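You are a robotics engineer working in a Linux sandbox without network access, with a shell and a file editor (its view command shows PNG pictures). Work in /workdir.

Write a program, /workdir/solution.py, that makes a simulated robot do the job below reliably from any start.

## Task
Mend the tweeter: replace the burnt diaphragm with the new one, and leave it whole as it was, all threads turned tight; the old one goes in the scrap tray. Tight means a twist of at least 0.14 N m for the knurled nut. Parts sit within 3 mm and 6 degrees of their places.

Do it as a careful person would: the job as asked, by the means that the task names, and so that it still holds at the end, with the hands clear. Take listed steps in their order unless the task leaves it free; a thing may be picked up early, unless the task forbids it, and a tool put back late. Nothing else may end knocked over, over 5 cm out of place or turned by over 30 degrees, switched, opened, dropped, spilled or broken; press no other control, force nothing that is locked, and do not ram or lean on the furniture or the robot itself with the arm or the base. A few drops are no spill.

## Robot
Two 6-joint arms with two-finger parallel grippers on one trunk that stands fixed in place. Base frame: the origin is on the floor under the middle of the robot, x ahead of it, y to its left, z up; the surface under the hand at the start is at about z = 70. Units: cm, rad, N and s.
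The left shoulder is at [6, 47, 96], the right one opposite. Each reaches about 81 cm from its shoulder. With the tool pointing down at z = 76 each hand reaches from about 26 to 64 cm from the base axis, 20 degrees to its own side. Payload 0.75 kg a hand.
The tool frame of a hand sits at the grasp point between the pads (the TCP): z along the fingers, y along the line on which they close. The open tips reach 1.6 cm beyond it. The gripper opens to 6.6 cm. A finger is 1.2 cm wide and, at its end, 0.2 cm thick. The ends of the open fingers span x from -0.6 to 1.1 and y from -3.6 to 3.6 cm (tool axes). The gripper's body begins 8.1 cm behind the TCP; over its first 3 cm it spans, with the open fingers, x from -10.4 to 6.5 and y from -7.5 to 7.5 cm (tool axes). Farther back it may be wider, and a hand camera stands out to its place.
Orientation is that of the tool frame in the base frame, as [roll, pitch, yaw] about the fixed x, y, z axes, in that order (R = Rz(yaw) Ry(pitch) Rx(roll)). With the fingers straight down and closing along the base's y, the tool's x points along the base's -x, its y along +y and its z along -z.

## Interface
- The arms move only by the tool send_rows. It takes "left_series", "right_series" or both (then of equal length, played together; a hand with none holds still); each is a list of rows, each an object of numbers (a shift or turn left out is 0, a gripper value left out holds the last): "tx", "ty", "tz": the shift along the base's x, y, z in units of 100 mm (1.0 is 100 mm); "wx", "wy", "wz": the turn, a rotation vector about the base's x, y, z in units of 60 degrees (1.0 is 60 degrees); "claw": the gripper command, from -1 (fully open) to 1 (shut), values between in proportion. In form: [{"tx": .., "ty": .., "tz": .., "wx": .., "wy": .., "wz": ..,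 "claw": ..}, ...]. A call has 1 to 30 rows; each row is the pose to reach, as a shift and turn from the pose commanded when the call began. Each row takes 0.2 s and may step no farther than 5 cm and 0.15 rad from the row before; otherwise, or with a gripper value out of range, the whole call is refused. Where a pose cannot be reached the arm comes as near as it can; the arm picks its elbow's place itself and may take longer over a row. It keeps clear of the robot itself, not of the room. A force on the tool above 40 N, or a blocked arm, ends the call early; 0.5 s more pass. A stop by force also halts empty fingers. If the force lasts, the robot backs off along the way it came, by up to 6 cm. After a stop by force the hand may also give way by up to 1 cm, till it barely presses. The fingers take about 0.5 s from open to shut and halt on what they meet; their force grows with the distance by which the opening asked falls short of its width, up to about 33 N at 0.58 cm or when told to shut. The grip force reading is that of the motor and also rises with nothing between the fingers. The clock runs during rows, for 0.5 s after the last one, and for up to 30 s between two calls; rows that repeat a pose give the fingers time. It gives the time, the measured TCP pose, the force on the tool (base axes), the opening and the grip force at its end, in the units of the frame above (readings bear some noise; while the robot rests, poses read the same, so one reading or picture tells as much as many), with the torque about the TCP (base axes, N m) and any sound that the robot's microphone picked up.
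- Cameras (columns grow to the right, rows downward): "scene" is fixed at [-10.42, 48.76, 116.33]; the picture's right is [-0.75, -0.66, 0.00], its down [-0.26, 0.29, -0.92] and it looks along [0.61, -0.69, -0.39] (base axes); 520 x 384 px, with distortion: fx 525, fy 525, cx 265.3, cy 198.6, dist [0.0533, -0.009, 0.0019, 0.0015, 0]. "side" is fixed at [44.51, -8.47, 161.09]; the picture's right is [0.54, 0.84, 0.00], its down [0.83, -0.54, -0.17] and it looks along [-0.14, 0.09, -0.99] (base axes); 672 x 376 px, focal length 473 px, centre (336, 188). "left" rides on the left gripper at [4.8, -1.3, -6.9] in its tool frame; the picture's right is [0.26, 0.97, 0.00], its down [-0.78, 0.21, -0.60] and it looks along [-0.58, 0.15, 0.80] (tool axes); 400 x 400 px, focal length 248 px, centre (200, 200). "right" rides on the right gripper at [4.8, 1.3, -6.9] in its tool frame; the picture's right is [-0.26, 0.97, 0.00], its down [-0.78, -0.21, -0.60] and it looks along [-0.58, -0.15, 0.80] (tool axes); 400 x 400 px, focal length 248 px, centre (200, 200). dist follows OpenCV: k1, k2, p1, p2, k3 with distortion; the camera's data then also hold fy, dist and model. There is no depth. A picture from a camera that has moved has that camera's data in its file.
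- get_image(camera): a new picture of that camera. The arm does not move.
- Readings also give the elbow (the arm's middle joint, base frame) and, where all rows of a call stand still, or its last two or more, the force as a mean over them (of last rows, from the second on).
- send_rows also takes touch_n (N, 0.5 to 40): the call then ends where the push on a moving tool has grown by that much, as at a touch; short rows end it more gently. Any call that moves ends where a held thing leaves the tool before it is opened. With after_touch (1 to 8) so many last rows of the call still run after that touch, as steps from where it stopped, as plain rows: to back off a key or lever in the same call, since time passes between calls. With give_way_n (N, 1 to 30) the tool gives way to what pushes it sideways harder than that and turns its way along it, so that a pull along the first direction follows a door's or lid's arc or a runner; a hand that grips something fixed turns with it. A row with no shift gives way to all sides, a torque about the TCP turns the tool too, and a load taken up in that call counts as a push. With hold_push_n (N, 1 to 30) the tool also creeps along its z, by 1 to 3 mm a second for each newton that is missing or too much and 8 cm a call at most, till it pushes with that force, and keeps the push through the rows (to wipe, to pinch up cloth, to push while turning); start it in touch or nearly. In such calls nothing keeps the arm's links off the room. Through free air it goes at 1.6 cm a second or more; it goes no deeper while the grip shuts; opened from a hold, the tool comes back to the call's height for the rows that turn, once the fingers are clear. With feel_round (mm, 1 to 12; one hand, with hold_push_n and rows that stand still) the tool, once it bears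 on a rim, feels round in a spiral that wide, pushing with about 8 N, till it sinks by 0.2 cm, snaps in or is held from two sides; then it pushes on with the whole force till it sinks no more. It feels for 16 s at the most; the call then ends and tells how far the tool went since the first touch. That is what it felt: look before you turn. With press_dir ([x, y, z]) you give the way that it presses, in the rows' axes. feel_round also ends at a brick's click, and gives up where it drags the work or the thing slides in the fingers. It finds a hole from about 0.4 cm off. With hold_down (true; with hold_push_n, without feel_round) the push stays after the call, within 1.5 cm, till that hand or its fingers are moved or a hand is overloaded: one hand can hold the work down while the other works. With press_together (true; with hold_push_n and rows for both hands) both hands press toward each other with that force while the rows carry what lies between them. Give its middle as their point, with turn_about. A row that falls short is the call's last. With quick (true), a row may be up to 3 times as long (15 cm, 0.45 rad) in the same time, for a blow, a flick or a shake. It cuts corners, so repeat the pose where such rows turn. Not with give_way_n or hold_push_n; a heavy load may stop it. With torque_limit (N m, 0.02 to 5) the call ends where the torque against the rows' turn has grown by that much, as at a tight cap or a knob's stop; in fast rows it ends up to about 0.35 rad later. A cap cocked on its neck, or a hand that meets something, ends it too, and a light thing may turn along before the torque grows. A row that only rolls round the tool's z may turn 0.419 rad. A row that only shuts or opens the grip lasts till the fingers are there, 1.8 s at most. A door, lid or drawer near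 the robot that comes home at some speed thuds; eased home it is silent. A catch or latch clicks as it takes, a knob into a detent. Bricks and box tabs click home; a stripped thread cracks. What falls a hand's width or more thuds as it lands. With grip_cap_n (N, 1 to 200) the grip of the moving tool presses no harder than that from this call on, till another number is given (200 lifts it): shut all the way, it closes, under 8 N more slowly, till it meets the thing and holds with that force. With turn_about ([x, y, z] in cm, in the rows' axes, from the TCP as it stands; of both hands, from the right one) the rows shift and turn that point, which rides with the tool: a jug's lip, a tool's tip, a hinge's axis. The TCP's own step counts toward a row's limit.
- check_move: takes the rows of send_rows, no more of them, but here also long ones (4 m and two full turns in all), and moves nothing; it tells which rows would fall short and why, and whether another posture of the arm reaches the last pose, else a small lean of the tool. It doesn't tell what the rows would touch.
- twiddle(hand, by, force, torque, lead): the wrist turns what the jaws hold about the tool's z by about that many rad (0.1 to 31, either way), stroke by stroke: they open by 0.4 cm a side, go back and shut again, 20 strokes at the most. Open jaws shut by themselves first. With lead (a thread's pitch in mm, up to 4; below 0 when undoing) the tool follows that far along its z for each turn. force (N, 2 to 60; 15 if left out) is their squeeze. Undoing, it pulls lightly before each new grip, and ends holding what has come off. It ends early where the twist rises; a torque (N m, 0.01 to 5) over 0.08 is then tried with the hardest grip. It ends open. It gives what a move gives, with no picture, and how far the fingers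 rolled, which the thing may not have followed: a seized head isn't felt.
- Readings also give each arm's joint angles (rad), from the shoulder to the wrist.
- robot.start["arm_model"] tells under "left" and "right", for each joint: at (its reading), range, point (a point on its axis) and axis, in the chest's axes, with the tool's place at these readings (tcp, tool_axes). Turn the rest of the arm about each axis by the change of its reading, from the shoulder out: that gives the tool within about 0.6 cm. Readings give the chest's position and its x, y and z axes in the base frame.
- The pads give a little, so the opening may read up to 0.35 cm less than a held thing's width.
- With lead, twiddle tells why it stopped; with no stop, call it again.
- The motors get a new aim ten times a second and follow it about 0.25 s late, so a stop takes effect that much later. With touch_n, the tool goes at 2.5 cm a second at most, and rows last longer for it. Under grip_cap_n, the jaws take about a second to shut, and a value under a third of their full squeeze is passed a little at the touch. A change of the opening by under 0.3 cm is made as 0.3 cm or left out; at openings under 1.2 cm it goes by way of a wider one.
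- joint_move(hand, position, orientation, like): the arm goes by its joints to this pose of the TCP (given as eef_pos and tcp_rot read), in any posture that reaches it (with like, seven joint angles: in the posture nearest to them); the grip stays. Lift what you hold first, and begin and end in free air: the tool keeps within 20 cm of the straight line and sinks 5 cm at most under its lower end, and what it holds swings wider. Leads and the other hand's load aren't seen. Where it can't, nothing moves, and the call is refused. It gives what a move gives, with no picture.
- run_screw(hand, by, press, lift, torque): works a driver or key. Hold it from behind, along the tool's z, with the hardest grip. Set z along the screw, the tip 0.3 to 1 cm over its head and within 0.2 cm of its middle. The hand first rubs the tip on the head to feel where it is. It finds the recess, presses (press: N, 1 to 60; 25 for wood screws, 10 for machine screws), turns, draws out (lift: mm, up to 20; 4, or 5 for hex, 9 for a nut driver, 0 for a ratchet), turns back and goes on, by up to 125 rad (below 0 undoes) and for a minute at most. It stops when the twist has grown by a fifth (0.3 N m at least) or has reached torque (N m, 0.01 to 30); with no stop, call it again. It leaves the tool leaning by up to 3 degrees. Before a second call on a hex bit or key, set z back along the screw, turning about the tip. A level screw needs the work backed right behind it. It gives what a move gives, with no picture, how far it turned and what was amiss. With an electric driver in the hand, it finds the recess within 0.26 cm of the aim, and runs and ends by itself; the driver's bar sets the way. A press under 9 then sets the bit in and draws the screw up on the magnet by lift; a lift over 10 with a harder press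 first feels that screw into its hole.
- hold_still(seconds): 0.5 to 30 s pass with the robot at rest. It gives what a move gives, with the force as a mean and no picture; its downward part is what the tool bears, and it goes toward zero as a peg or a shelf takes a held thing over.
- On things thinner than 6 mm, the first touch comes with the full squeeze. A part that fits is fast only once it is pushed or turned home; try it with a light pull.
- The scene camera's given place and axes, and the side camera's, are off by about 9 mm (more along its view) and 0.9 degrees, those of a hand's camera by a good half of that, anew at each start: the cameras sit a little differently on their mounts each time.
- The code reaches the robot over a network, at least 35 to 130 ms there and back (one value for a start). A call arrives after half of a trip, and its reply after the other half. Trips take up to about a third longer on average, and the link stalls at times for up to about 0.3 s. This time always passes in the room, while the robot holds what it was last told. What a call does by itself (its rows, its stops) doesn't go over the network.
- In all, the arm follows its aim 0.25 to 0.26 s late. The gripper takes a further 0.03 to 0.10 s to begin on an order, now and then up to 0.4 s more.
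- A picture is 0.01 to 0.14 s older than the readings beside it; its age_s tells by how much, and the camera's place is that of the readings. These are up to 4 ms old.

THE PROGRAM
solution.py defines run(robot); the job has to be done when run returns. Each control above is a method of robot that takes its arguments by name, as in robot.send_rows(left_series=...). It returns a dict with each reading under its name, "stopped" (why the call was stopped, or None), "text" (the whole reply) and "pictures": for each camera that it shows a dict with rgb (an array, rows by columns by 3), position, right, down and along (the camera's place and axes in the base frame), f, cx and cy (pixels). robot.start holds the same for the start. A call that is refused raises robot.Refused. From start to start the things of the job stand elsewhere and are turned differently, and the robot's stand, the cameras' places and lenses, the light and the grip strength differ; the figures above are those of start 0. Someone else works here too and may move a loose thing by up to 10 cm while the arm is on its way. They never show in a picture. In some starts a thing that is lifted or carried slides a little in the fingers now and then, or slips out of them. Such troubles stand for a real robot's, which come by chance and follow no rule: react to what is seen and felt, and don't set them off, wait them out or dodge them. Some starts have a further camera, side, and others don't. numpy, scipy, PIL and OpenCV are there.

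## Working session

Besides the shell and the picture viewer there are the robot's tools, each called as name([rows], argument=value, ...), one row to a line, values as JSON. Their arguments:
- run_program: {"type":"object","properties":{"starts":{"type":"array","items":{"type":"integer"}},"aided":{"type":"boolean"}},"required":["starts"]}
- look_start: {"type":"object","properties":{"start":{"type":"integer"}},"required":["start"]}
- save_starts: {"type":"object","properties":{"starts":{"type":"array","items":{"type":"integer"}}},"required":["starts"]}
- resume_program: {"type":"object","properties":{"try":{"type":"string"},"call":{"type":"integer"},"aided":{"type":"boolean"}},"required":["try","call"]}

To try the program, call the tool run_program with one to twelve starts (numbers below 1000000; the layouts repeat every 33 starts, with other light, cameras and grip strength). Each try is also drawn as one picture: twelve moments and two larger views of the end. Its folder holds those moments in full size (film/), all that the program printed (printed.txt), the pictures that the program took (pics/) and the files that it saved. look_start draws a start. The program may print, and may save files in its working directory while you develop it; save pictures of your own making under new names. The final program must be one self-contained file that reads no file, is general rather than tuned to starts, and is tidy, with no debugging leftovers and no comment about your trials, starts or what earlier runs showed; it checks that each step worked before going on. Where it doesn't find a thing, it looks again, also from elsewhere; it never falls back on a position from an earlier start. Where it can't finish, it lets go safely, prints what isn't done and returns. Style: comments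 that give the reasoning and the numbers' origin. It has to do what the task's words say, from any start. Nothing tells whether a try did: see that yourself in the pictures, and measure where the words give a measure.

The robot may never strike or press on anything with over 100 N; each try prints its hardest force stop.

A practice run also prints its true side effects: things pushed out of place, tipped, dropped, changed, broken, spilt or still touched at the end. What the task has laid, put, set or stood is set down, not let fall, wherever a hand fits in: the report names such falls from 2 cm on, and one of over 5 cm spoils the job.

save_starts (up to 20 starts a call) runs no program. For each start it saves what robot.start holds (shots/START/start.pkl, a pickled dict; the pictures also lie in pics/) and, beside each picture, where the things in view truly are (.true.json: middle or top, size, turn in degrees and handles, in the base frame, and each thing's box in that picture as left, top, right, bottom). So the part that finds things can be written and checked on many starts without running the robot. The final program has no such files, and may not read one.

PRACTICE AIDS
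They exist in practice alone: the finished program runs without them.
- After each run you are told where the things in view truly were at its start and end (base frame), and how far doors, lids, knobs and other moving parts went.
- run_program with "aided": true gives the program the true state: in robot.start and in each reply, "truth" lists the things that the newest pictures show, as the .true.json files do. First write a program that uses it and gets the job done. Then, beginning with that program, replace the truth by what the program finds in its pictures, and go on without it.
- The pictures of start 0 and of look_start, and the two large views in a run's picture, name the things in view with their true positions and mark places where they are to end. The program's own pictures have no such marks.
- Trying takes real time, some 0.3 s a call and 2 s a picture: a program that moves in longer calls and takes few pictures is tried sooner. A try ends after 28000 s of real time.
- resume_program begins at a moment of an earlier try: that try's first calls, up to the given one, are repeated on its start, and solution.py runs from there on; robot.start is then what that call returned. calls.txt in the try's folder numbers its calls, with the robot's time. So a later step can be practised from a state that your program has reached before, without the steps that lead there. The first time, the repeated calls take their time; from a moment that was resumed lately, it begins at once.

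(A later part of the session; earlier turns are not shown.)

run_program(starts=[10,0,4,9,16,20,21,25,26,27,29,32], aided=true)

```text
start 10: the program ran to its end; ended at 419 s after 250 calls; force stops 0; side effects: none; picture: runs/027_start10/film.png
truly, at the start (base frame, cm): new diaphragm middle [32.5, -12.5, 72.0], turned -16.0 degrees; black back cover middle [33.5, -2.0, 76.0], turned -90.0 degrees; knurled nut middle [33.5, 1.0, 77.5], turned -90.0 degrees; knurled nut middle [33.5, -5.0, 77.5], turned -90.0 degrees; burnt diaphragm middle [33.5, -2.0, 75.2], turned -90.0 degrees; scrap top [34.5, 13.0, 71.6], turned -90.0 degrees; scrap tray middle [34.5, 13.0, 72.6], turned -90.0 degrees; tweeter leaflet middle [51.0, -2.0, 84.5], turned -90.0 degrees; driver magnet middle [33.5, -2.0, 74.6], turned -90.0 degrees; service board middle [41.0, -2.0, 71.0], turned -90.0 degrees; small yellow t-shirt middle [31.2, -42.1, 72.6], its own corners (two of the hem, then the upper outer ends) [[33.0, -42.9, 70.1], [29.6, -37.1, 70.1], [27.4, -33.4, 70.5], [37.8, -49.4, 70.1]], the middle of its top edge [31.1, -30.6, 70.1], 24% lying open
truly, at the end (base frame, cm): new diaphragm middle [31.7, -3.6, 76.8], turned 69.0 degrees; black back cover middle [28.4, -19.5, 71.9], turned -179.0 degrees; knurled nut middle [35.5, -22.6, 71.9], turned -101.0 degrees; knurled nut middle [37.3, -18.2, 71.9], turned -100.0 degrees; burnt diaphragm middle [34.4, 12.8, 72.4], turned -90.0 degrees; scrap top [34.3, 13.0, 71.6], turned -90.0 degrees; small yellow t-shirt middle [31.2, -42.1, 72.6], its own corners (two of the hem, then the upper outer ends) [[33.0, -42.9, 70.1], [29.6, -37.1, 70.1], [27.4, -33.4, 70.5], [37.8, -49.4, 70.1]], the middle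 of its top edge [31.1, -30.6, 70.1], 24% lying open; scrap tray middle [34.3, 13.0, 72.6], turned -90.0 degrees; driver magnet middle [33.5, -2.0, 74.6], turned -89.0 degrees; paint brush middle [56.0, -38.0, 70.8], turned 5.0 degrees; tweeter leaflet middle [51.0, -2.0, 84.5], turned -90.0 degrees; service board middle [41.0, -2.0, 71.0], turned -90.0 degrees
Looking again: the new diaphragm has slipped out of the fingers.
Stopped: the new diaphragm can't be found. Not done: fit the new diaphragm, fit the cover, run down the right nut, run down the left nut, tighten the nuts, check the scrap tray.
end 418.9

start 0: the program ran to its end; ended at 432 s after 267 calls; force stops 0; side effects: none; picture: runs/027_start0/film.png
truly, at the start (base frame, cm): new diaphragm middle [43.6, -17.2, 72.0], turned 96.0 degrees; black back cover middle [43.5, -2.0, 76.0], turned -90.0 degrees; knurled nut middle [43.5, 1.0, 77.5], turned -90.0 degrees; knurled nut middle [43.5, -5.0, 77.5], turned -90.0 degrees; burnt diaphragm middle [43.5, -2.0, 75.2], turned -90.0 degrees; scrap top [44.5, 13.0, 71.6], turned -90.0 degrees; scrap tray middle [44.5, 13.0, 72.6], turned -90.0 degrees; driver magnet middle [43.5, -2.0, 74.6], turned -90.0 degrees; small yellow t-shirt middle [41.2, -42.1, 72.6], its own corners (two of the hem, then the upper outer ends) [[43.0, -42.9, 70.1], [39.6, -37.1, 70.1], [37.4, -33.4, 70.5], [47.8, -49.4, 70.1]], the middle of its top edge [41.1, -30.6, 70.1], 24% lying open; tweeter leaflet middle [61.0, -2.0, 84.5], turned -90.0 degrees; service board middle [51.0, -2.0, 71.0], turned -90.0 degrees; paint brush middle [66.0, -38.0, 70.8], turned 5.0 degrees
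truly, at the end (base frame, cm): new diaphragm middle [37.0, -16.3, 72.0], turned 106.0 degrees; black back cover middle [35.0, -12.6, 72.6], turned 36.0 degrees; knurled nut middle [35.5, 7.0, 71.9], turned -33.0 degrees; knurled nut middle [46.4, -10.3, 71.9], turned -94.0 degrees; burnt diaphragm middle [44.7, 12.6, 72.4], turned 90.0 degrees; scrap top [44.4, 13.0, 71.6], turned -90.0 degrees; small yellow t-shirt middle [41.2, -42.1, 72.6], its own corners (two of the hem, then the upper outer ends) [[43.0, -42.9, 70.1], [39.6, -37.1, 70.1], [37.4, -33.4, 70.5], [47.8, -49.4, 70.1]], the middle of its top edge [41.1, -30.6, 70.1], 24% lying open; scrap tray middle [44.4, 13.0, 72.6], turned -90.0 degrees; driver magnet middle [43.5, -2.0, 74.6], turned -90.0 degrees; service board middle [51.0, -2.0, 71.0], turned -90.0 degrees
Looking again: the left nut has slipped out of the fingers.
Looking again: the cover has slipped out of the fingers.
Looking again: the new diaphragm is not where it was.
Stopped: the new diaphragm can't be found. Not done: fit the new diaphragm, fit the cover, run down the right nut, run down the left nut, tighten the nuts, check the scrap tray.
end 432.2

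start 4: the program ran to its end; ended at 650 s after 427 calls; force stops 0; side effects: none; picture: runs/027_start4/film.png
truly, at the start (base frame, cm): new diaphragm middle [38.2, -20.3, 72.0], turned -13.0 degrees; black back cover middle [38.5, -2.0, 76.0], turned -90.0 degrees; knurled nut middle [38.5, 1.0, 77.5], turned -90.0 degrees; knurled nut middle [38.5, -5.0, 77.5], turned -90.0 degrees; burnt diaphragm middle [38.5, -2.0, 75.2], turned -90.0 degrees; scrap top [39.5, 13.0, 71.6], turned -90.0 degrees; scrap tray middle [39.5, 13.0, 72.6], turned -90.0 degrees; tweeter leaflet middle [56.0, -2.0, 84.5], turned -90.0 degrees; driver magnet middle [38.5, -2.0, 74.6], turned -90.0 degrees; service board middle [46.0, -2.0, 71.0], turned -90.0 degrees; small yellow t-shirt middle [36.2, -42.1, 72.6], its own corners (two of the hem, then the upper outer ends) [[38.0, -42.9, 70.1], [34.6, -37.1, 70.1], [32.4, -33.4, 70.5], [42.8, -49.4, 70.1]], the middle of its top edge [36.1, -30.6, 70.1], 24% lying open
truly, at the end (base frame, cm): new diaphragm middle [38.6, -1.9, 75.2], turned -91.0 degrees; black back cover middle [38.5, -2.0, 76.0], turned -91.0 degrees; knurled nut middle [38.6, 1.0, 77.5], turned -147.0 degrees; knurled nut middle [38.5, -5.0, 77.5], turned -115.0 degrees; burnt diaphragm middle [39.8, 12.7, 72.4], turned 90.0 degrees; scrap top [39.5, 13.0, 71.6], turned -90.0 degrees; small yellow t-shirt middle [36.2, -42.1, 72.6], its own corners (two of the hem, then the upper outer ends) [[38.0, -42.9, 70.1], [34.6, -37.1, 70.1], [32.4, -33.4, 70.5], [42.8, -49.4, 70.1]], the middle of its top edge [36.1, -30.6, 70.1], 24% lying open; scrap tray middle [39.5, 13.0, 72.6], turned -90.0 degrees; driver magnet middle [38.5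, -2.0, 74.6], turned -91.0 degrees; tweeter leaflet middle [56.0, -2.0, 84.5], turned -90.0 degrees; service board middle [46.0, -2.0, 71.0], turned -90.0 degrees; paint brush middle [61.0, -38.0, 70.8], turned 5.0 degrees
The tweeter is mended, its nuts are tight and the burnt diaphragm is in the scrap tray.
end 650.3 r0.31 l0.29 r0.30 l0.29

start 9: the program ran to its end; ended at 802 s after 539 calls; force stops 0; side effects: none; picture: runs/027_start9/film.png
truly, at the start (base frame, cm): new diaphragm middle [41.0, -18.4, 72.0], turned -18.0 degrees; black back cover middle [43.5, -2.0, 76.0], turned -90.0 degrees; knurled nut middle [43.5, 1.0, 77.5], turned -90.0 degrees; knurled nut middle [43.5, -5.0, 77.5], turned -90.0 degrees; burnt diaphragm middle [43.5, -2.0, 75.2], turned -90.0 degrees; scrap top [44.5, 13.0, 71.6], turned -90.0 degrees; scrap tray middle [44.5, 13.0, 72.6], turned -90.0 degrees; small yellow t-shirt middle [41.2, -42.1, 72.6], its own corners (two of the hem, then the upper outer ends) [[43.0, -42.9, 70.1], [39.6, -37.0, 70.1], [37.4, -33.4, 70.5], [47.8, -49.4, 70.1]], the middle of its top edge [41.1, -30.6, 70.1], 24% lying open; driver magnet middle [43.5, -2.0, 74.6], turned -90.0 degrees; tweeter leaflet middle [61.0, -2.0, 84.5], turned -90.0 degrees; service board middle [51.0, -2.0, 71.0], turned -90.0 degrees; paint brush middle [66.0, -38.0, 70.8], turned 5.0 degrees; sponge middle [78.8, -24.0, 71.6]
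truly, at the end (base frame, cm): new diaphragm middle [43.6, -2.0, 75.2], turned -92.0 degrees; black back cover middle [43.6, -2.0, 76.0], turned -93.0 degrees; knurled nut middle [43.6, 1.0, 77.5], turned -163.0 degrees; knurled nut middle [43.5, -5.0, 77.5], turned -144.0 degrees; burnt diaphragm middle [44.7, 13.0, 72.4], turned 0.0 degrees; scrap top [44.6, 13.3, 71.6], turned -90.0 degrees; small yellow t-shirt middle [41.2, -42.1, 72.6], its own corners (two of the hem, then the upper outer ends) [[43.0, -42.9, 70.1], [39.6, -37.0, 70.1], [37.4, -33.4, 70.5], [47.8, -49.4, 70.1]], the middle of its top edge [41.1, -30.6, 70.1], 24% lying open; scrap tray middle [44.6, 13.3, 72.6], turned -90.0 degrees; driver magnet middle [43.5, -2.0, 74.6], turned -91.0 degrees; service board middle [51.0, -2.0, 71.0], turned -90.0 degrees; tweeter leaflet middle [61.0, -2.0, 84.5], turned -90.0 degrees
The tweeter is mended, its nuts are tight and the burnt diaphragm is in the scrap tray.
end 801.6 r0.36 l0.32 r0.35 l0.28

start 16: the program ran to its end; ended at 1381 s after 1079 calls; force stops 0; side effects: none; picture: runs/027_start16/film.png
truly, at the start (base frame, cm): new diaphragm middle [34.1, -17.8, 72.0], turned 37.0 degrees; black back cover middle [38.5, -2.0, 76.0], turned -90.0 degrees; knurled nut middle [38.5, 1.0, 77.5], turned -90.0 degrees; knurled nut middle [38.5, -5.0, 77.5], turned -90.0 degrees; burnt diaphragm middle [38.5, -2.0, 75.2], turned -90.0 degrees; scrap top [39.5, 13.0, 71.6], turned -90.0 degrees; driver magnet middle [38.5, -2.0, 74.6], turned -90.0 degrees; tweeter leaflet middle [56.0, -2.0, 84.5], turned -90.0 degrees; scrap tray middle [39.5, 13.0, 72.6], turned -90.0 degrees; small yellow t-shirt middle [36.2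, -42.1, 72.6], its own corners (two of the hem, then the upper outer ends) [[38.0, -42.9, 70.1], [34.6, -37.1, 70.1], [32.4, -33.4, 70.5], [42.8, -49.4, 70.1]], the middle of its top edge [36.1, -30.6, 70.1], 24% lying open; service board middle [46.0, -2.0, 71.0], turned -90.0 degrees; paint brush middle [61.0, -38.0, 70.8], turned 5.0 degrees
truly, at the end (base frame, cm): new diaphragm middle [38.8, -2.3, 75.2], turned 89.0 degrees; black back cover middle [38.8, -2.3, 76.0], turned -92.0 degrees; knurled nut middle [38.8, 0.7, 77.5], turned 7.0 degrees; knurled nut middle [38.7, -5.3, 77.5], turned -139.0 degrees; burnt diaphragm middle [39.6, 13.1, 72.4], turned -90.0 degrees; scrap top [39.6, 12.7, 71.6], turned -90.0 degrees; small yellow t-shirt middle [36.2, -42.1, 72.6], its own corners (two of the hem, then the upper outer ends) [[38.0, -42.9, 70.1], [34.6, -37.1, 70.1], [32.4, -33.4, 70.5], [42.8, -49.4, 70.1]], the middle of its top edge [36.1, -30.6, 70.1], 24% lying open; scrap tray middle [39.6, 12.7, 72.6], turned -90.0 degrees; driver magnet middle [38.8, -2.3, 74.6], turned -91.0 degrees; paint brush middle [61.0, -38.0, 70.8], turned 5.0 degrees; tweeter leaflet middle [56.2, -2.3, 84.5], turned -90.0 degrees; service board middle [46.3, -2.3, 71.0], turned -90.0 degrees
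Looking again: the left nut is not where it was.
The tweeter is mended, its nuts are tight and the burnt diaphragm is in the scrap tray.
end 1380.5 r0.35 l0.18 l0.07 l0.15 r0.33 l0.31

start 20: the program ran to its end; ended at 773 s after 517 calls; force stops 0; side effects: none; picture: runs/027_start20/film.png
truly, at the start (base frame, cm): new diaphragm middle [40.1, -15.3, 72.0], turned 24.0 degrees; black back cover middle [43.5, -2.0, 76.0], turned -90.0 degrees; knurled nut middle [43.5, 1.0, 77.5], turned -90.0 degrees; knurled nut middle [43.5, -5.0, 77.5], turned -90.0 degrees; burnt diaphragm middle [43.5, -2.0, 75.2], turned -90.0 degrees; scrap top [44.5, 13.0, 71.6], turned -90.0 degrees; driver magnet middle [43.5, -2.0, 74.6], turned -90.0 degrees; tweeter leaflet middle [61.0, -2.0, 84.5], turned -90.0 degrees; scrap tray middle [44.5, 13.0, 72.6], turned -90.0 degrees; service board middle [51.0, -2.0, 71.0], turned -90.0 degrees; small yellow t-shirt middle [41.2, -42.1, 72.6], its own corners (two of the hem, then the upper outer ends) [[43.0, -42.9, 70.1], [39.6, -37.1, 70.1], [37.4, -33.4, 70.5], [47.8, -49.4, 70.1]], the middle of its top edge [41.1, -30.6, 70.1], 24% lying open; paint brush middle [66.0, -38.0, 70.8], turned 5.0 degrees
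truly, at the end (base frame, cm): new diaphragm middle [43.6, -2.0, 75.2], turned -91.0 degrees; black back cover middle [43.5, -2.0, 76.0], turned -91.0 degrees; knurled nut middle [43.6, 1.0, 77.5], turned 163.0 degrees; knurled nut middle [43.5, -5.0, 77.5], turned -171.0 degrees; burnt diaphragm middle [44.7, 12.7, 72.4], turned 90.0 degrees; scrap top [44.3, 13.0, 71.6], turned -90.0 degrees; small yellow t-shirt middle [41.2, -42.1, 72.6], its own corners (two of the hem, then the upper outer ends) [[43.0, -42.9, 70.1], [39.6, -37.1, 70.1], [37.4, -33.4, 70.5], [47.8, -49.4, 70.1]], the middle of its top edge [41.1, -30.6, 70.1], 24% lying open; scrap tray middle [44.3, 13.0, 72.6], turned -90.0 degrees; driver magnet middle [43.5, -2.0, 74.6], turned -91.0 degrees; service board middle [51.0, -2.0, 71.0], turned -90.0 degrees; tweeter leaflet middle [61.0, -2.0, 84.5], turned -90.0 degrees
The tweeter is mended, its nuts are tight and the burnt diaphragm is in the scrap tray.
end 773.1 r0.28 l0.29 r0.29 l0.25

start 21: the program ran to its end; ended at 613 s after 397 calls; force stops 0; side effects: none; picture: runs/027_start21/film.png
truly, at the start (base frame, cm): new diaphragm middle [40.2, -16.9, 72.0], turned -177.0 degrees; black back cover middle [38.5, -2.0, 76.0], turned -90.0 degrees; knurled nut middle [38.5, 1.0, 77.5], turned -90.0 degrees; knurled nut middle [38.5, -5.0, 77.5], turned -90.0 degrees; burnt diaphragm middle [38.5, -2.0, 75.2], turned -90.0 degrees; scrap top [36.9, 9.9, 71.6], turned 4.0 degrees; scrap tray middle [36.9, 9.9, 72.6], turned 4.0 degrees; driver magnet middle [38.5, -2.0, 74.6], turned -90.0 degrees; tweeter leaflet middle [56.0, -2.0, 84.5], turned -90.0 degrees; service board middle [46.0, -2.0, 71.0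], turned -90.0 degrees; small yellow t-shirt middle [36.2, -42.1, 72.6], its own corners (two of the hem, then the upper outer ends) [[38.0, -42.9, 70.1], [34.6, -37.1, 70.1], [32.4, -33.4, 70.5], [42.8, -49.4, 70.1]], the middle of its top edge [36.1, -30.6, 70.1], 24% lying open
truly, at the end (base frame, cm): new diaphragm middle [38.5, -1.9, 75.2], turned 89.0 degrees; black back cover middle [38.5, -1.9, 76.0], turned -91.0 degrees; knurled nut middle [38.6, 1.0, 77.5], turned -113.0 degrees; knurled nut middle [38.5, -5.0, 77.5], turned -141.0 degrees; burnt diaphragm middle [37.0, 9.9, 72.4], turned 94.0 degrees; scrap top [36.7, 9.9, 71.6], turned 5.0 degrees; small yellow t-shirt middle [36.2, -42.1, 72.6], its own corners (two of the hem, then the upper outer ends) [[38.0, -42.9, 70.1], [34.6, -37.1, 70.1], [32.4, -33.4, 70.5], [42.8, -49.4, 70.1]], the middle of its top edge [36.1, -30.6, 70.1], 24% lying open; scrap tray middle [36.7, 9.9, 72.6], turned 5.0 degrees; driver magnet middle [38.5, -2.0, 74.6], turned -91.0 degrees; tweeter leaflet middle [56.0, -2.0, 84.5], turned -90.0 degrees; service board middle [46.0, -2.0, 71.0], turned -90.0 degrees; paint brush middle [61.0, -38.0, 70.8], turned 5.0 degrees
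The tweeter is mended, its nuts are tight and the burnt diaphragm is in the scrap tray.
end 613.4 r0.31 l0.28 r0.30 l0.29

start 25: the program ran to its end; ended at 739 s after 494 calls; force stops 0; side effects: none; picture: runs/027_start25/film.png
truly, at the start (base frame, cm): new diaphragm middle [37.3, -14.6, 72.0], turned -46.0 degrees; black back cover middle [43.5, -2.0, 76.0], turned -90.0 degrees; knurled nut middle [43.5, 1.0, 77.5], turned -90.0 degrees; knurled nut middle [43.5, -5.0, 77.5], turned -90.0 degrees; burnt diaphragm middle [43.5, -2.0, 75.2], turned -90.0 degrees; scrap top [44.5, 13.0, 71.6], turned -90.0 degrees; driver magnet middle [43.5, -2.0, 74.6], turned -90.0 degrees; tweeter leaflet middle [61.0, -2.0, 84.5], turned -90.0 degrees; service board middle [51.0, -2.0, 71.0], turned -90.0 degrees; small yellow t-shirt middle [41.2, -42.1, 72.6], its own corners (two of the hem, then the upper outer ends) [[43.0, -42.9, 70.1], [39.6, -37.1, 70.1], [37.4, -33.4, 70.5], [47.8, -49.4, 70.1]], the middle of its top edge [41.1, -30.6, 70.1], 24% lying open; scrap tray middle [44.5, 13.0, 72.6], turned -90.0 degrees; paint brush middle [66.0, -38.0, 70.8], turned 5.0 degrees
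truly, at the end (base frame, cm): new diaphragm middle [43.5, -2.0, 75.2], turned 89.0 degrees; black back cover middle [43.5, -1.9, 76.0], turned -91.0 degrees; knurled nut middle [43.6, 1.0, 77.5], turned 160.0 degrees; knurled nut middle [43.5, -5.0, 77.5], turned -80.0 degrees; burnt diaphragm middle [45.0, 12.7, 72.4], turned 90.0 degrees; scrap top [44.5, 13.0, 71.6], turned -90.0 degrees; small yellow t-shirt middle [41.2, -42.1, 72.6], its own corners (two of the hem, then the upper outer ends) [[43.0, -42.9, 70.1], [39.6, -37.1, 70.1], [37.4, -33.4, 70.5], [47.8, -49.4, 70.1]], the middle of its top edge [41.1, -30.6, 70.1], 24% lying open; scrap tray middle [44.5, 13.0, 72.6], turned -90.0 degrees; driver magnet middle [43.5, -2.0, 74.6], turned -91.0 degrees; service board middle [51.0, -2.0, 71.0], turned -90.0 degrees; tweeter leaflet middle [61.0, -2.0, 84.5], turned -90.0 degrees
The tweeter is mended, its nuts are tight and the burnt diaphragm is in the scrap tray.
end 739.0 r0.28 l0.30 r0.32 l0.27

start 26: the program ran to its end; ended at 579 s after 376 calls; force stops 0; side effects: none; picture: runs/027_start26/film.png
truly, at the start (base frame, cm): new diaphragm middle [31.9, -17.9, 72.0], turned -28.0 degrees; black back cover middle [33.5, -2.0, 76.0], turned -90.0 degrees; knurled nut middle [33.5, 1.0, 77.5], turned -90.0 degrees; knurled nut middle [33.5, -5.0, 77.5], turned -90.0 degrees; burnt diaphragm middle [33.5, -2.0, 75.2], turned -90.0 degrees; scrap top [34.5, 13.0, 71.6], turned -90.0 degrees; tweeter leaflet middle [51.0, -2.0, 84.5], turned -90.0 degrees; scrap tray middle [34.5, 13.0, 72.6], turned -90.0 degrees; driver magnet middle [33.5, -2.0, 74.6], turned -90.0 degrees; service board middle [41.0, -2.0,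 71.0], turned -90.0 degrees; small yellow t-shirt middle [31.2, -42.1, 72.6], its own corners (two of the hem, then the upper outer ends) [[33.0, -42.9, 70.1], [29.6, -37.1, 70.1], [27.4, -33.4, 70.5], [37.8, -49.4, 70.1]], the middle of its top edge [31.1, -30.6, 70.1], 24% lying open
truly, at the end (base frame, cm): new diaphragm middle [33.5, -1.9, 75.2], turned 89.0 degrees; black back cover middle [33.4, -2.0, 76.0], turned -91.0 degrees; knurled nut middle [33.5, 1.0, 77.5], turned -151.0 degrees; knurled nut middle [33.4, -5.0, 77.5], turned -146.0 degrees; burnt diaphragm middle [34.5, 12.8, 72.4], turned -90.0 degrees; scrap top [34.5, 13.0, 71.6], turned -90.0 degrees; small yellow t-shirt middle [31.2, -42.1, 72.6], its own corners (two of the hem, then the upper outer ends) [[33.0, -42.9, 70.1], [29.6, -37.1, 70.1], [27.4, -33.4, 70.5], [37.8, -49.4, 70.1]], the middle of its top edge [31.1, -30.6, 70.1], 24% lying open; scrap tray middle [34.5, 13.0, 72.6], turned -90.0 degrees; driver magnet middle [33.5, -2.0, 74.6], turned -91.0 degrees; paint brush middle [56.0, -38.0, 70.8], turned 5.0 degrees; tweeter leaflet middle [51.0, -2.0, 84.5], turned -90.0 degrees; service board middle [41.0, -2.0, 71.0], turned -90.0 degrees
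The tweeter is mended, its nuts are tight and the burnt diaphragm is in the scrap tray.
end 579.1 r0.29 l0.31 r0.31 l0.31

start 27: the program ran to its end; ended at 744 s after 499 calls; force stops 0; side effects: none; picture: runs/027_start27/film.png
truly, at the start (base frame, cm): new diaphragm middle [41.7, -15.8, 72.0], turned -136.0 degrees; black back cover middle [43.5, -2.0, 76.0], turned -90.0 degrees; knurled nut middle [43.5, 1.0, 77.5], turned -90.0 degrees; knurled nut middle [43.5, -5.0, 77.5], turned -90.0 degrees; burnt diaphragm middle [43.5, -2.0, 75.2], turned -90.0 degrees; scrap top [44.5, 13.0, 71.6], turned -90.0 degrees; scrap tray middle [44.5, 13.0, 72.6], turned -90.0 degrees; driver magnet middle [43.5, -2.0, 74.6], turned -90.0 degrees; tweeter leaflet middle [61.0, -2.0, 84.5], turned -90.0 degrees; service board middle [51.0, -2.0, 71.0], turned -90.0 degrees; small yellow t-shirt middle [41.2, -42.1, 72.6], its own corners (two of the hem, then the upper outer ends) [[43.0, -42.9, 70.1], [39.6, -37.1, 70.1], [37.4, -33.4, 70.5], [47.8, -49.4, 70.1]], the middle of its top edge [41.1, -30.6, 70.1], 24% lying open
truly, at the end (base frame, cm): new diaphragm middle [43.6, -2.0, 75.2], turned 89.0 degrees; black back cover middle [43.6, -2.0, 76.0], turned -91.0 degrees; knurled nut middle [43.6, 1.0, 77.5], turned -171.0 degrees; knurled nut middle [43.5, -5.0, 77.5], turned -143.0 degrees; burnt diaphragm middle [44.6, 12.9, 72.4], turned 0.0 degrees; scrap top [44.5, 13.2, 71.6], turned -90.0 degrees; small yellow t-shirt middle [41.2, -42.1, 72.6], its own corners (two of the hem, then the upper outer ends) [[43.0, -42.9, 70.1], [39.6, -37.1, 70.1], [37.4, -33.4, 70.5], [47.8, -49.4, 70.1]], the middle of its top edge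 [41.1, -30.6, 70.1], 24% lying open; scrap tray middle [44.5, 13.2, 72.6], turned -90.0 degrees; driver magnet middle [43.5, -2.0, 74.6], turned -91.0 degrees; service board middle [51.0, -2.0, 71.0], turned -90.0 degrees
Looking again: the cover has slipped out of the fingers.
The tweeter is mended, its nuts are tight and the burnt diaphragm is in the scrap tray.
end 743.5 r0.27 l0.29 r0.33 l0.31

start 29: the program ran to its end; ended at 896 s after 605 calls; force stops 0; side effects: none; picture: runs/027_start29/film.png
truly, at the start (base frame, cm): new diaphragm middle [42.0, -14.9, 72.0], turned -113.0 degrees; black back cover middle [43.5, -2.0, 76.0], turned -90.0 degrees; knurled nut middle [43.5, 1.0, 77.5], turned -90.0 degrees; knurled nut middle [43.5, -5.0, 77.5], turned -90.0 degrees; burnt diaphragm middle [43.5, -2.0, 75.2], turned -90.0 degrees; scrap top [44.5, 13.0, 71.6], turned -90.0 degrees; scrap tray middle [44.5, 13.0, 72.6], turned -90.0 degrees; driver magnet middle [43.5, -2.0, 74.6], turned -90.0 degrees; small yellow t-shirt middle [41.2, -42.1, 72.6], its own corners (two of the hem, then the upper outer ends) [[43.0, -42.9, 70.1], [39.6, -37.0, 70.1], [37.4, -33.4, 70.5], [47.8, -49.4, 70.1]], the middle of its top edge [41.1, -30.6, 70.1], 24% lying open; tweeter leaflet middle [61.0, -2.0, 84.5], turned -90.0 degrees; service board middle [51.0, -2.0, 71.0], turned -90.0 degrees
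truly, at the end (base frame, cm): new diaphragm middle [43.5, -2.1, 75.2], turned 89.0 degrees; black back cover middle [43.5, -1.9, 76.0], turned -91.0 degrees; knurled nut middle [43.6, 1.0, 77.5], turned -160.0 degrees; knurled nut middle [43.5, -5.0, 77.5], turned -171.0 degrees; burnt diaphragm middle [44.3, 12.8, 72.4], turned 0.0 degrees; scrap top [44.5, 13.2, 71.6], turned -90.0 degrees; small yellow t-shirt middle [41.2, -42.1, 72.6], its own corners (two of the hem, then the upper outer ends) [[43.0, -42.9, 70.1], [39.6, -37.0, 70.1], [37.4, -33.4, 70.5], [47.8, -49.4, 70.1]], the middle of its top edge [41.1, -30.6, 70.1], 24% lying open; scrap tray middle [44.5, 13.2, 72.6], turned -90.0 degrees; driver magnet middle [43.5, -2.0, 74.6], turned -91.0 degrees; service board middle [51.0, -2.0, 71.0], turned -90.0 degrees
The tweeter is mended, its nuts are tight and the burnt diaphragm is in the scrap tray.
end 895.7 r0.29 l0.32 r0.31 l0.23

start 32: the program ran to its end; ended at 664 s after 427 calls; force stops 0; side effects: none; picture: runs/027_start32/film.png
truly, at the start (base frame, cm): new diaphragm middle [34.8, -10.2, 72.0], turned 158.0 degrees; black back cover middle [33.5, 3.0, 76.0], turned -90.0 degrees; knurled nut middle [33.5, 6.0, 77.5], turned -90.0 degrees; knurled nut middle [33.5, 0.0, 77.5], turned -90.0 degrees; burnt diaphragm middle [33.5, 3.0, 75.2], turned -90.0 degrees; scrap top [34.5, 18.0, 71.6], turned -90.0 degrees; tweeter leaflet middle [51.0, 3.0, 84.5], turned -90.0 degrees; scrap tray middle [34.5, 18.0, 72.6], turned -90.0 degrees; driver magnet middle [33.5, 3.0, 74.6], turned -90.0 degrees; service board middle [41.0, 3.0, 71.0], turned -90.0 degrees; small yellow t-shirt middle [31.2, -37.1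, 72.6], its own corners (two of the hem, then the upper outer ends) [[33.0, -37.9, 70.1], [29.6, -32.1, 70.1], [27.4, -28.4, 70.5], [37.8, -44.4, 70.1]], the middle of its top edge [31.1, -25.6, 70.1], 24% lying open; paint brush middle [56.0, -33.0, 70.8], turned 5.0 degrees
truly, at the end (base frame, cm): new diaphragm middle [33.6, 3.0, 75.2], turned 89.0 degrees; black back cover middle [33.5, 3.0, 76.0], turned -91.0 degrees; knurled nut middle [33.6, 5.9, 77.5], turned -163.0 degrees; knurled nut middle [33.5, -0.1, 77.5], turned -151.0 degrees; burnt diaphragm middle [34.3, 17.6, 72.4], turned -90.0 degrees; scrap top [34.1, 17.9, 71.6], turned -90.0 degrees; small yellow t-shirt middle [31.2, -37.1, 72.6], its own corners (two of the hem, then the upper outer ends) [[33.0, -37.9, 70.1], [29.6, -32.1, 70.1], [27.4, -28.4, 70.5], [37.8, -44.4, 70.1]], the middle of its top edge [31.1, -25.6, 70.1], 24% lying open; scrap tray middle [34.1, 17.9, 72.6], turned -90.0 degrees; driver magnet middle [33.5, 2.9, 74.6], turned -91.0 degrees; paint brush middle [56.0, -33.0, 70.8], turned 5.0 degrees; tweeter leaflet middle [51.0, 2.9, 84.5], turned -90.0 degrees; service board middle [41.0, 2.9, 71.0], turned -90.0 degrees
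The tweeter is mended, its nuts are tight and the burnt diaphragm is in the scrap tray.
end 663.8 r0.30 l0.29 r0.32 l0.31
```

```bash
cd /workdir && grep -n "checkpoint 5" runs/027_start10/log.txt; awk '/checkpoint 5/{f=1} f' runs/027_start10/log.txt | cut -c1-220 | head -70
```

```text
137:=== checkpoint 5 at call 157 t=286.8
=== checkpoint 5 at call 157 t=286.8
 #157 t=286.8 PLAN new diaphragm on the studs: right grasp yaw -16 lean 0 -> [0.  0.  3.2] y180.0 t0.0 on the studs
   #159 t=289.9 reset moved [-0.16  0.33  0.02] tool [ -3.99 -27.88  26.44] w5.92 g0.0 F[-1.3, -0.6, 1.0] M[0.12, -0.17, 0.02] lag[-3  2 -3  4  5  5]
   #161 t=292.8 pic 37 new diaphragm (aside) 1.00/84 [ -1.12 -10.46   0.1 ] y73.0 t0.3 d[-0.18  0.04  0.13]  true [ -1.18 -10.48  -0.05] y73 t0
   #162 t=293.9 settle True calls 1 miss mm [ 0.1 -0.1  2.1] deg [-0.4 -1.   0.1]
   #164 t=295.4 pic 38 new diaphragm (aside) 0.99/84 [ -1.13 -10.45   0.09] y73.0 t0.2 d[-0.01  0.   -0.01]  true [ -1.18 -10.48  -0.05] y73 t0
   #165 t=296.7 shut tool [ -0.93 -10.45   2.02] w4.67 g33.0 F[-0.7, -2.9, -0.7] M[0.12, -0.1, 0.03] lag[ -1 -22  -5   1   2  -4]
   #166 t=298.3 push to [ -0.93 -10.45   3.22] tool [ -0.92 -10.48   3.16] w4.67 g32.8 F[4.0, 4.9, -4.8] M[0.18, -0.12, -0.04] lag[  0 -42   3   3   2  -2]
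   #167 t=298.3 pic 39 new diaphragm (in the hand) 0.99/71 [ -1.14 -10.42   1.24] y72.9 t0.2 d[-0.03  0.01  0.01]  true [ -1.18 -10.48   1.15] y72 t0
 #167 t=298.3 PLAN new diaphragm on the studs: right grasp yaw -17 lean 0 -> [0.  0.  3.2] y180.0 t0.0 on the studs
   #168 t=303.5 STOPPED stopped in row 20 (right hand): the held thing left the tool; the commanded pose is now the measured one
   #169 t=304.4 reset moved [-0.05 -0.1  -0.01] tool [-0.12 -0.6   9.79] w0.0 g25.6 F[-2.7, -4.5, -1.6] M[0.13, -0.09, 0.0] lag[  0 -27  -7  -1  -3   0]
Looking again: the new diaphragm has slipped out of the fingers.
   #172 t=309.2 pic 40 r magnet 0.86/115 innov mm [-0.1 -0.  -0.2] deg [-0. -0. -0.]
   #172 t=309.2 pic 40 new diaphragm (aside) 0.39/64 NOT SEEN at [0.  0.  3.2] y-0.0 t0.0  true [-1.83 -1.57  4.75] y158 t52
   #172 t=309.2 pic 40 new diaphragm (aside) 0.39/61 NOT SEEN at [0.   0.   3.65] y-0.0 t0.0  true [-1.83 -1.57  4.75] y158 t52
   #174 t=310.9 pic 41 r magnet 0.88/115 innov mm [ 0.  -0.1  0.1] deg [-0.  0. -0.]
   #176 t=313.0 pic 42 r magnet 0.86/116 innov mm [ 0.1 -0.2 -0.2] deg [-0.1 -0.   0. ]
   #178 t=316.2 reset moved [-0.72 -0.12 -0.29] tool [-3.14 32.38 25.96] w6.58 g0.1 F[-1.5, 1.7, -1.0] M[-0.05, -0.19, 0.01] lag[ 2  0 -8  4  5 -8]
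   #180 t=318.5 pic 43 l magnet 0.93/98 innov mm [ 0.7 -0.5 -0.2] deg [ 0.  -0.   0.1]
   #182 t=321.9 reset moved [-0.17  0.54 -0.24] tool [ -4.3  -28.13  26.09] w6.58 g0.2 F[-4.9, -1.7, -3.0] M[0.07, -0.15, 0.03] lag[ -2   3 -16   4   5   6]
   #184 t=324.5 pic 44 r magnet not seen [(0.72, 95)]
   #184 t=324.5 pic 44 new diaphragm (aside) 0.30/76 0.29/79 0.23/75 0.30/79 NOT SEEN at [ 2.5  -7.25  0.  ] y84.0 t0.0  true [-1.83 -1.57  4.75] y158 t52
   #186 t=326.7 pic 45 r magnet 0.80/80 innov mm [ 0.2 -0.1  0.2] deg [-0.1  0.  -0. ]
   #188 t=330.1 reset moved [-0.66 -0.08 -0.21] tool [-3.09 32.38 26.02] w6.58 g0.1 F[-1.9, 1.2, -1.2] M[-0.04, -0.19, 0.01] lag[  2   0  -6   5   2 -12]
   #190 t=332.5 pic 46 l magnet 0.97/59 innov mm [-0.2  0.1  0.2] deg [-0. -0. -0.]
   #192 t=336.1 reset moved [-0.59  0.35 -0.3 ] tool [ -4.16 -28.19  26.18] w6.58 g0.0 F[-3.4, -3.2, -2.9] M[0.07, -0.17, 0.02] lag[ -2   0 -11   9   1  -1]
   #194 t=338.3 pic 47 r magnet 0.81/64 innov mm [ 0.  -0.2 -0.2] deg [ 0.   0.1 -0. ]
   #196 t=341.7 reset moved [-0.83 -0.19 -0.35] tool [-2.9  32.27 25.93] w6.58 g0.0 F[2.5, -1.2, 0.6] M[-0.1, -0.14, 0.02] lag[ 5 -8 -1  1  7 -2]
   #198 t=344.2 pic 48 l magnet 1.00/30 innov mm [-0.3 -0.8 -0. ] deg [ 0.  0. -0.]
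   #200 t=347.7 reset moved [-0.42  0.48 -0.05] tool [ -4.05 -28.07  26.26] w6.58 g0.0 F[-3.3, -2.1, -0.5] M[0.02, -0.11, 0.04] lag[-2  0 -7  6  3 -3]
   #204 t=352.5 reset moved [-0.55 -0.22 -0.02] tool [-3.32 32.48 25.85] w6.58 g0.0 F[-3.1, 3.4, -2.1] M[-0.1, -0.19, 0.04] lag[  4   4 -16   2   9  -1]
   #208 t=357.7 reset moved [-0.62  0.29  0.02] tool [ -4.24 -28.11  26.05] w6.58 g0.0 F[-4.4, -3.6, -2.5] M[0.04, -0.12, 0.05] lag[ -2   0 -14   3   4   6]
   #212 t=362.5 reset moved [-0.67 -0.26 -0.05] tool [-3.01 32.3  26.19] w6.58 g0.0 F[-0.2, 0.7, 2.3] M[-0.08, -0.13, 0.01] lag[ 5  2 -3  3  7 -3]
   #216 t=367.7 reset moved [-0.32  0.39  0.01] tool [ -4.19 -28.05  26.16] w6.58 g0.1 F[-3.7, -2.8, -1.9] M[0.09, -0.15, 0.03] lag[ -4  -1 -10   4   1   7]
   #218 t=370.4 pic 53 r magnet not seen [(0.7, 83)]
   #220 t=372.5 pic 54 r magnet 0.81/78 innov mm [-0.2  0.6  0.1] deg [0. 0. 0.]
   #222 t=375.9 reset moved [-0.56 -0.52  0.09] tool [-2.99 32.21 26.23] w6.58 g0.3 F[0.8, 0.5, 2.1] M[-0.08, -0.21, -0.01] lag[ 3  1  0  2  7 -4]
   #224 t=378.3 pic 55 l magnet 1.00/39 innov mm [ 0.1  0.3 -0.1] deg [-0.  -0.1 -0.2]
   #226 t=381.9 reset moved [-0.78  0.61 -0.19] tool [ -4.12 -28.16  26.2 ] w6.58 g0.1 F[-4.5, -2.7, -2.1] M[0.05, -0.1, 0.04] lag[  1   0 -11   5   1   5]
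   #228 t=384.1 pic 56 r magnet not seen [(0.6, 92)]
   #228 t=384.1 pic 56 new diaphragm (aside) 0.63/35 0.55/29 0.46/37 0.55/29 NOT SEEN at [5.5 6.5 0. ] y-144.0 t0.0  true [-1.83 -1.57  4.75] y158 t52
   #230 t=388.0 reset moved [-0.59 -0.24 -0.01] tool [-3.09 32.36 26.09] w6.58 g0.1 F[-0.7, 0.7, 0.1] M[-0.11, -0.17, 0.0] lag[ 5  1 -4  1  5  0]
   #232 t=391.3 pic 57 l magnet 1.00/36 innov mm [ 0.1  0.1 -0.2] deg [-0.1  0.   0.1]
   #234 t=395.5 reset moved [-0.48  0.6   0.16] tool [ -4.04 -28.08  26.27] w6.58 g0.0 F[-2.2, -1.3, 0.0] M[0.05, -0.19, 0.03] lag[ 2  2 -9  3  5  4]
   #238 t=400.5 reset moved [-0.42 -0.12 -0.  ] tool [-3.   32.25 25.96] w6.58 g0.1 F[0.4, -0.2, 1.9] M[-0.1, -0.19, 0.03] lag[ 4 -7  1  0  4 -1]
   #242 t=406.1 reset moved [-0.57  0.44 -0.18] tool [ -4.2  -28.07  26.16] w6.58 g0.0 F[-5.6, -3.2, -1.0] M[0.09, -0.16, 0.04] lag[ -2   3 -15   4   6   2]
   #246 t=411.3 reset moved [-0.52 -0.15 -0.11] tool [-2.98 32.3  25.98] w6.58 g0.0 F[1.2, -0.3, 0.6] M[-0.09, -0.14, -0.01] lag[ 5 -5 -1  0  6 -4]
Stopped: the new diaphragm can't be found. Not done: fit the new diaphragm, fit the cover, run down the right nut, run down the left nut, tighten the nuts, check the scrap tray.
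end 418.9
```

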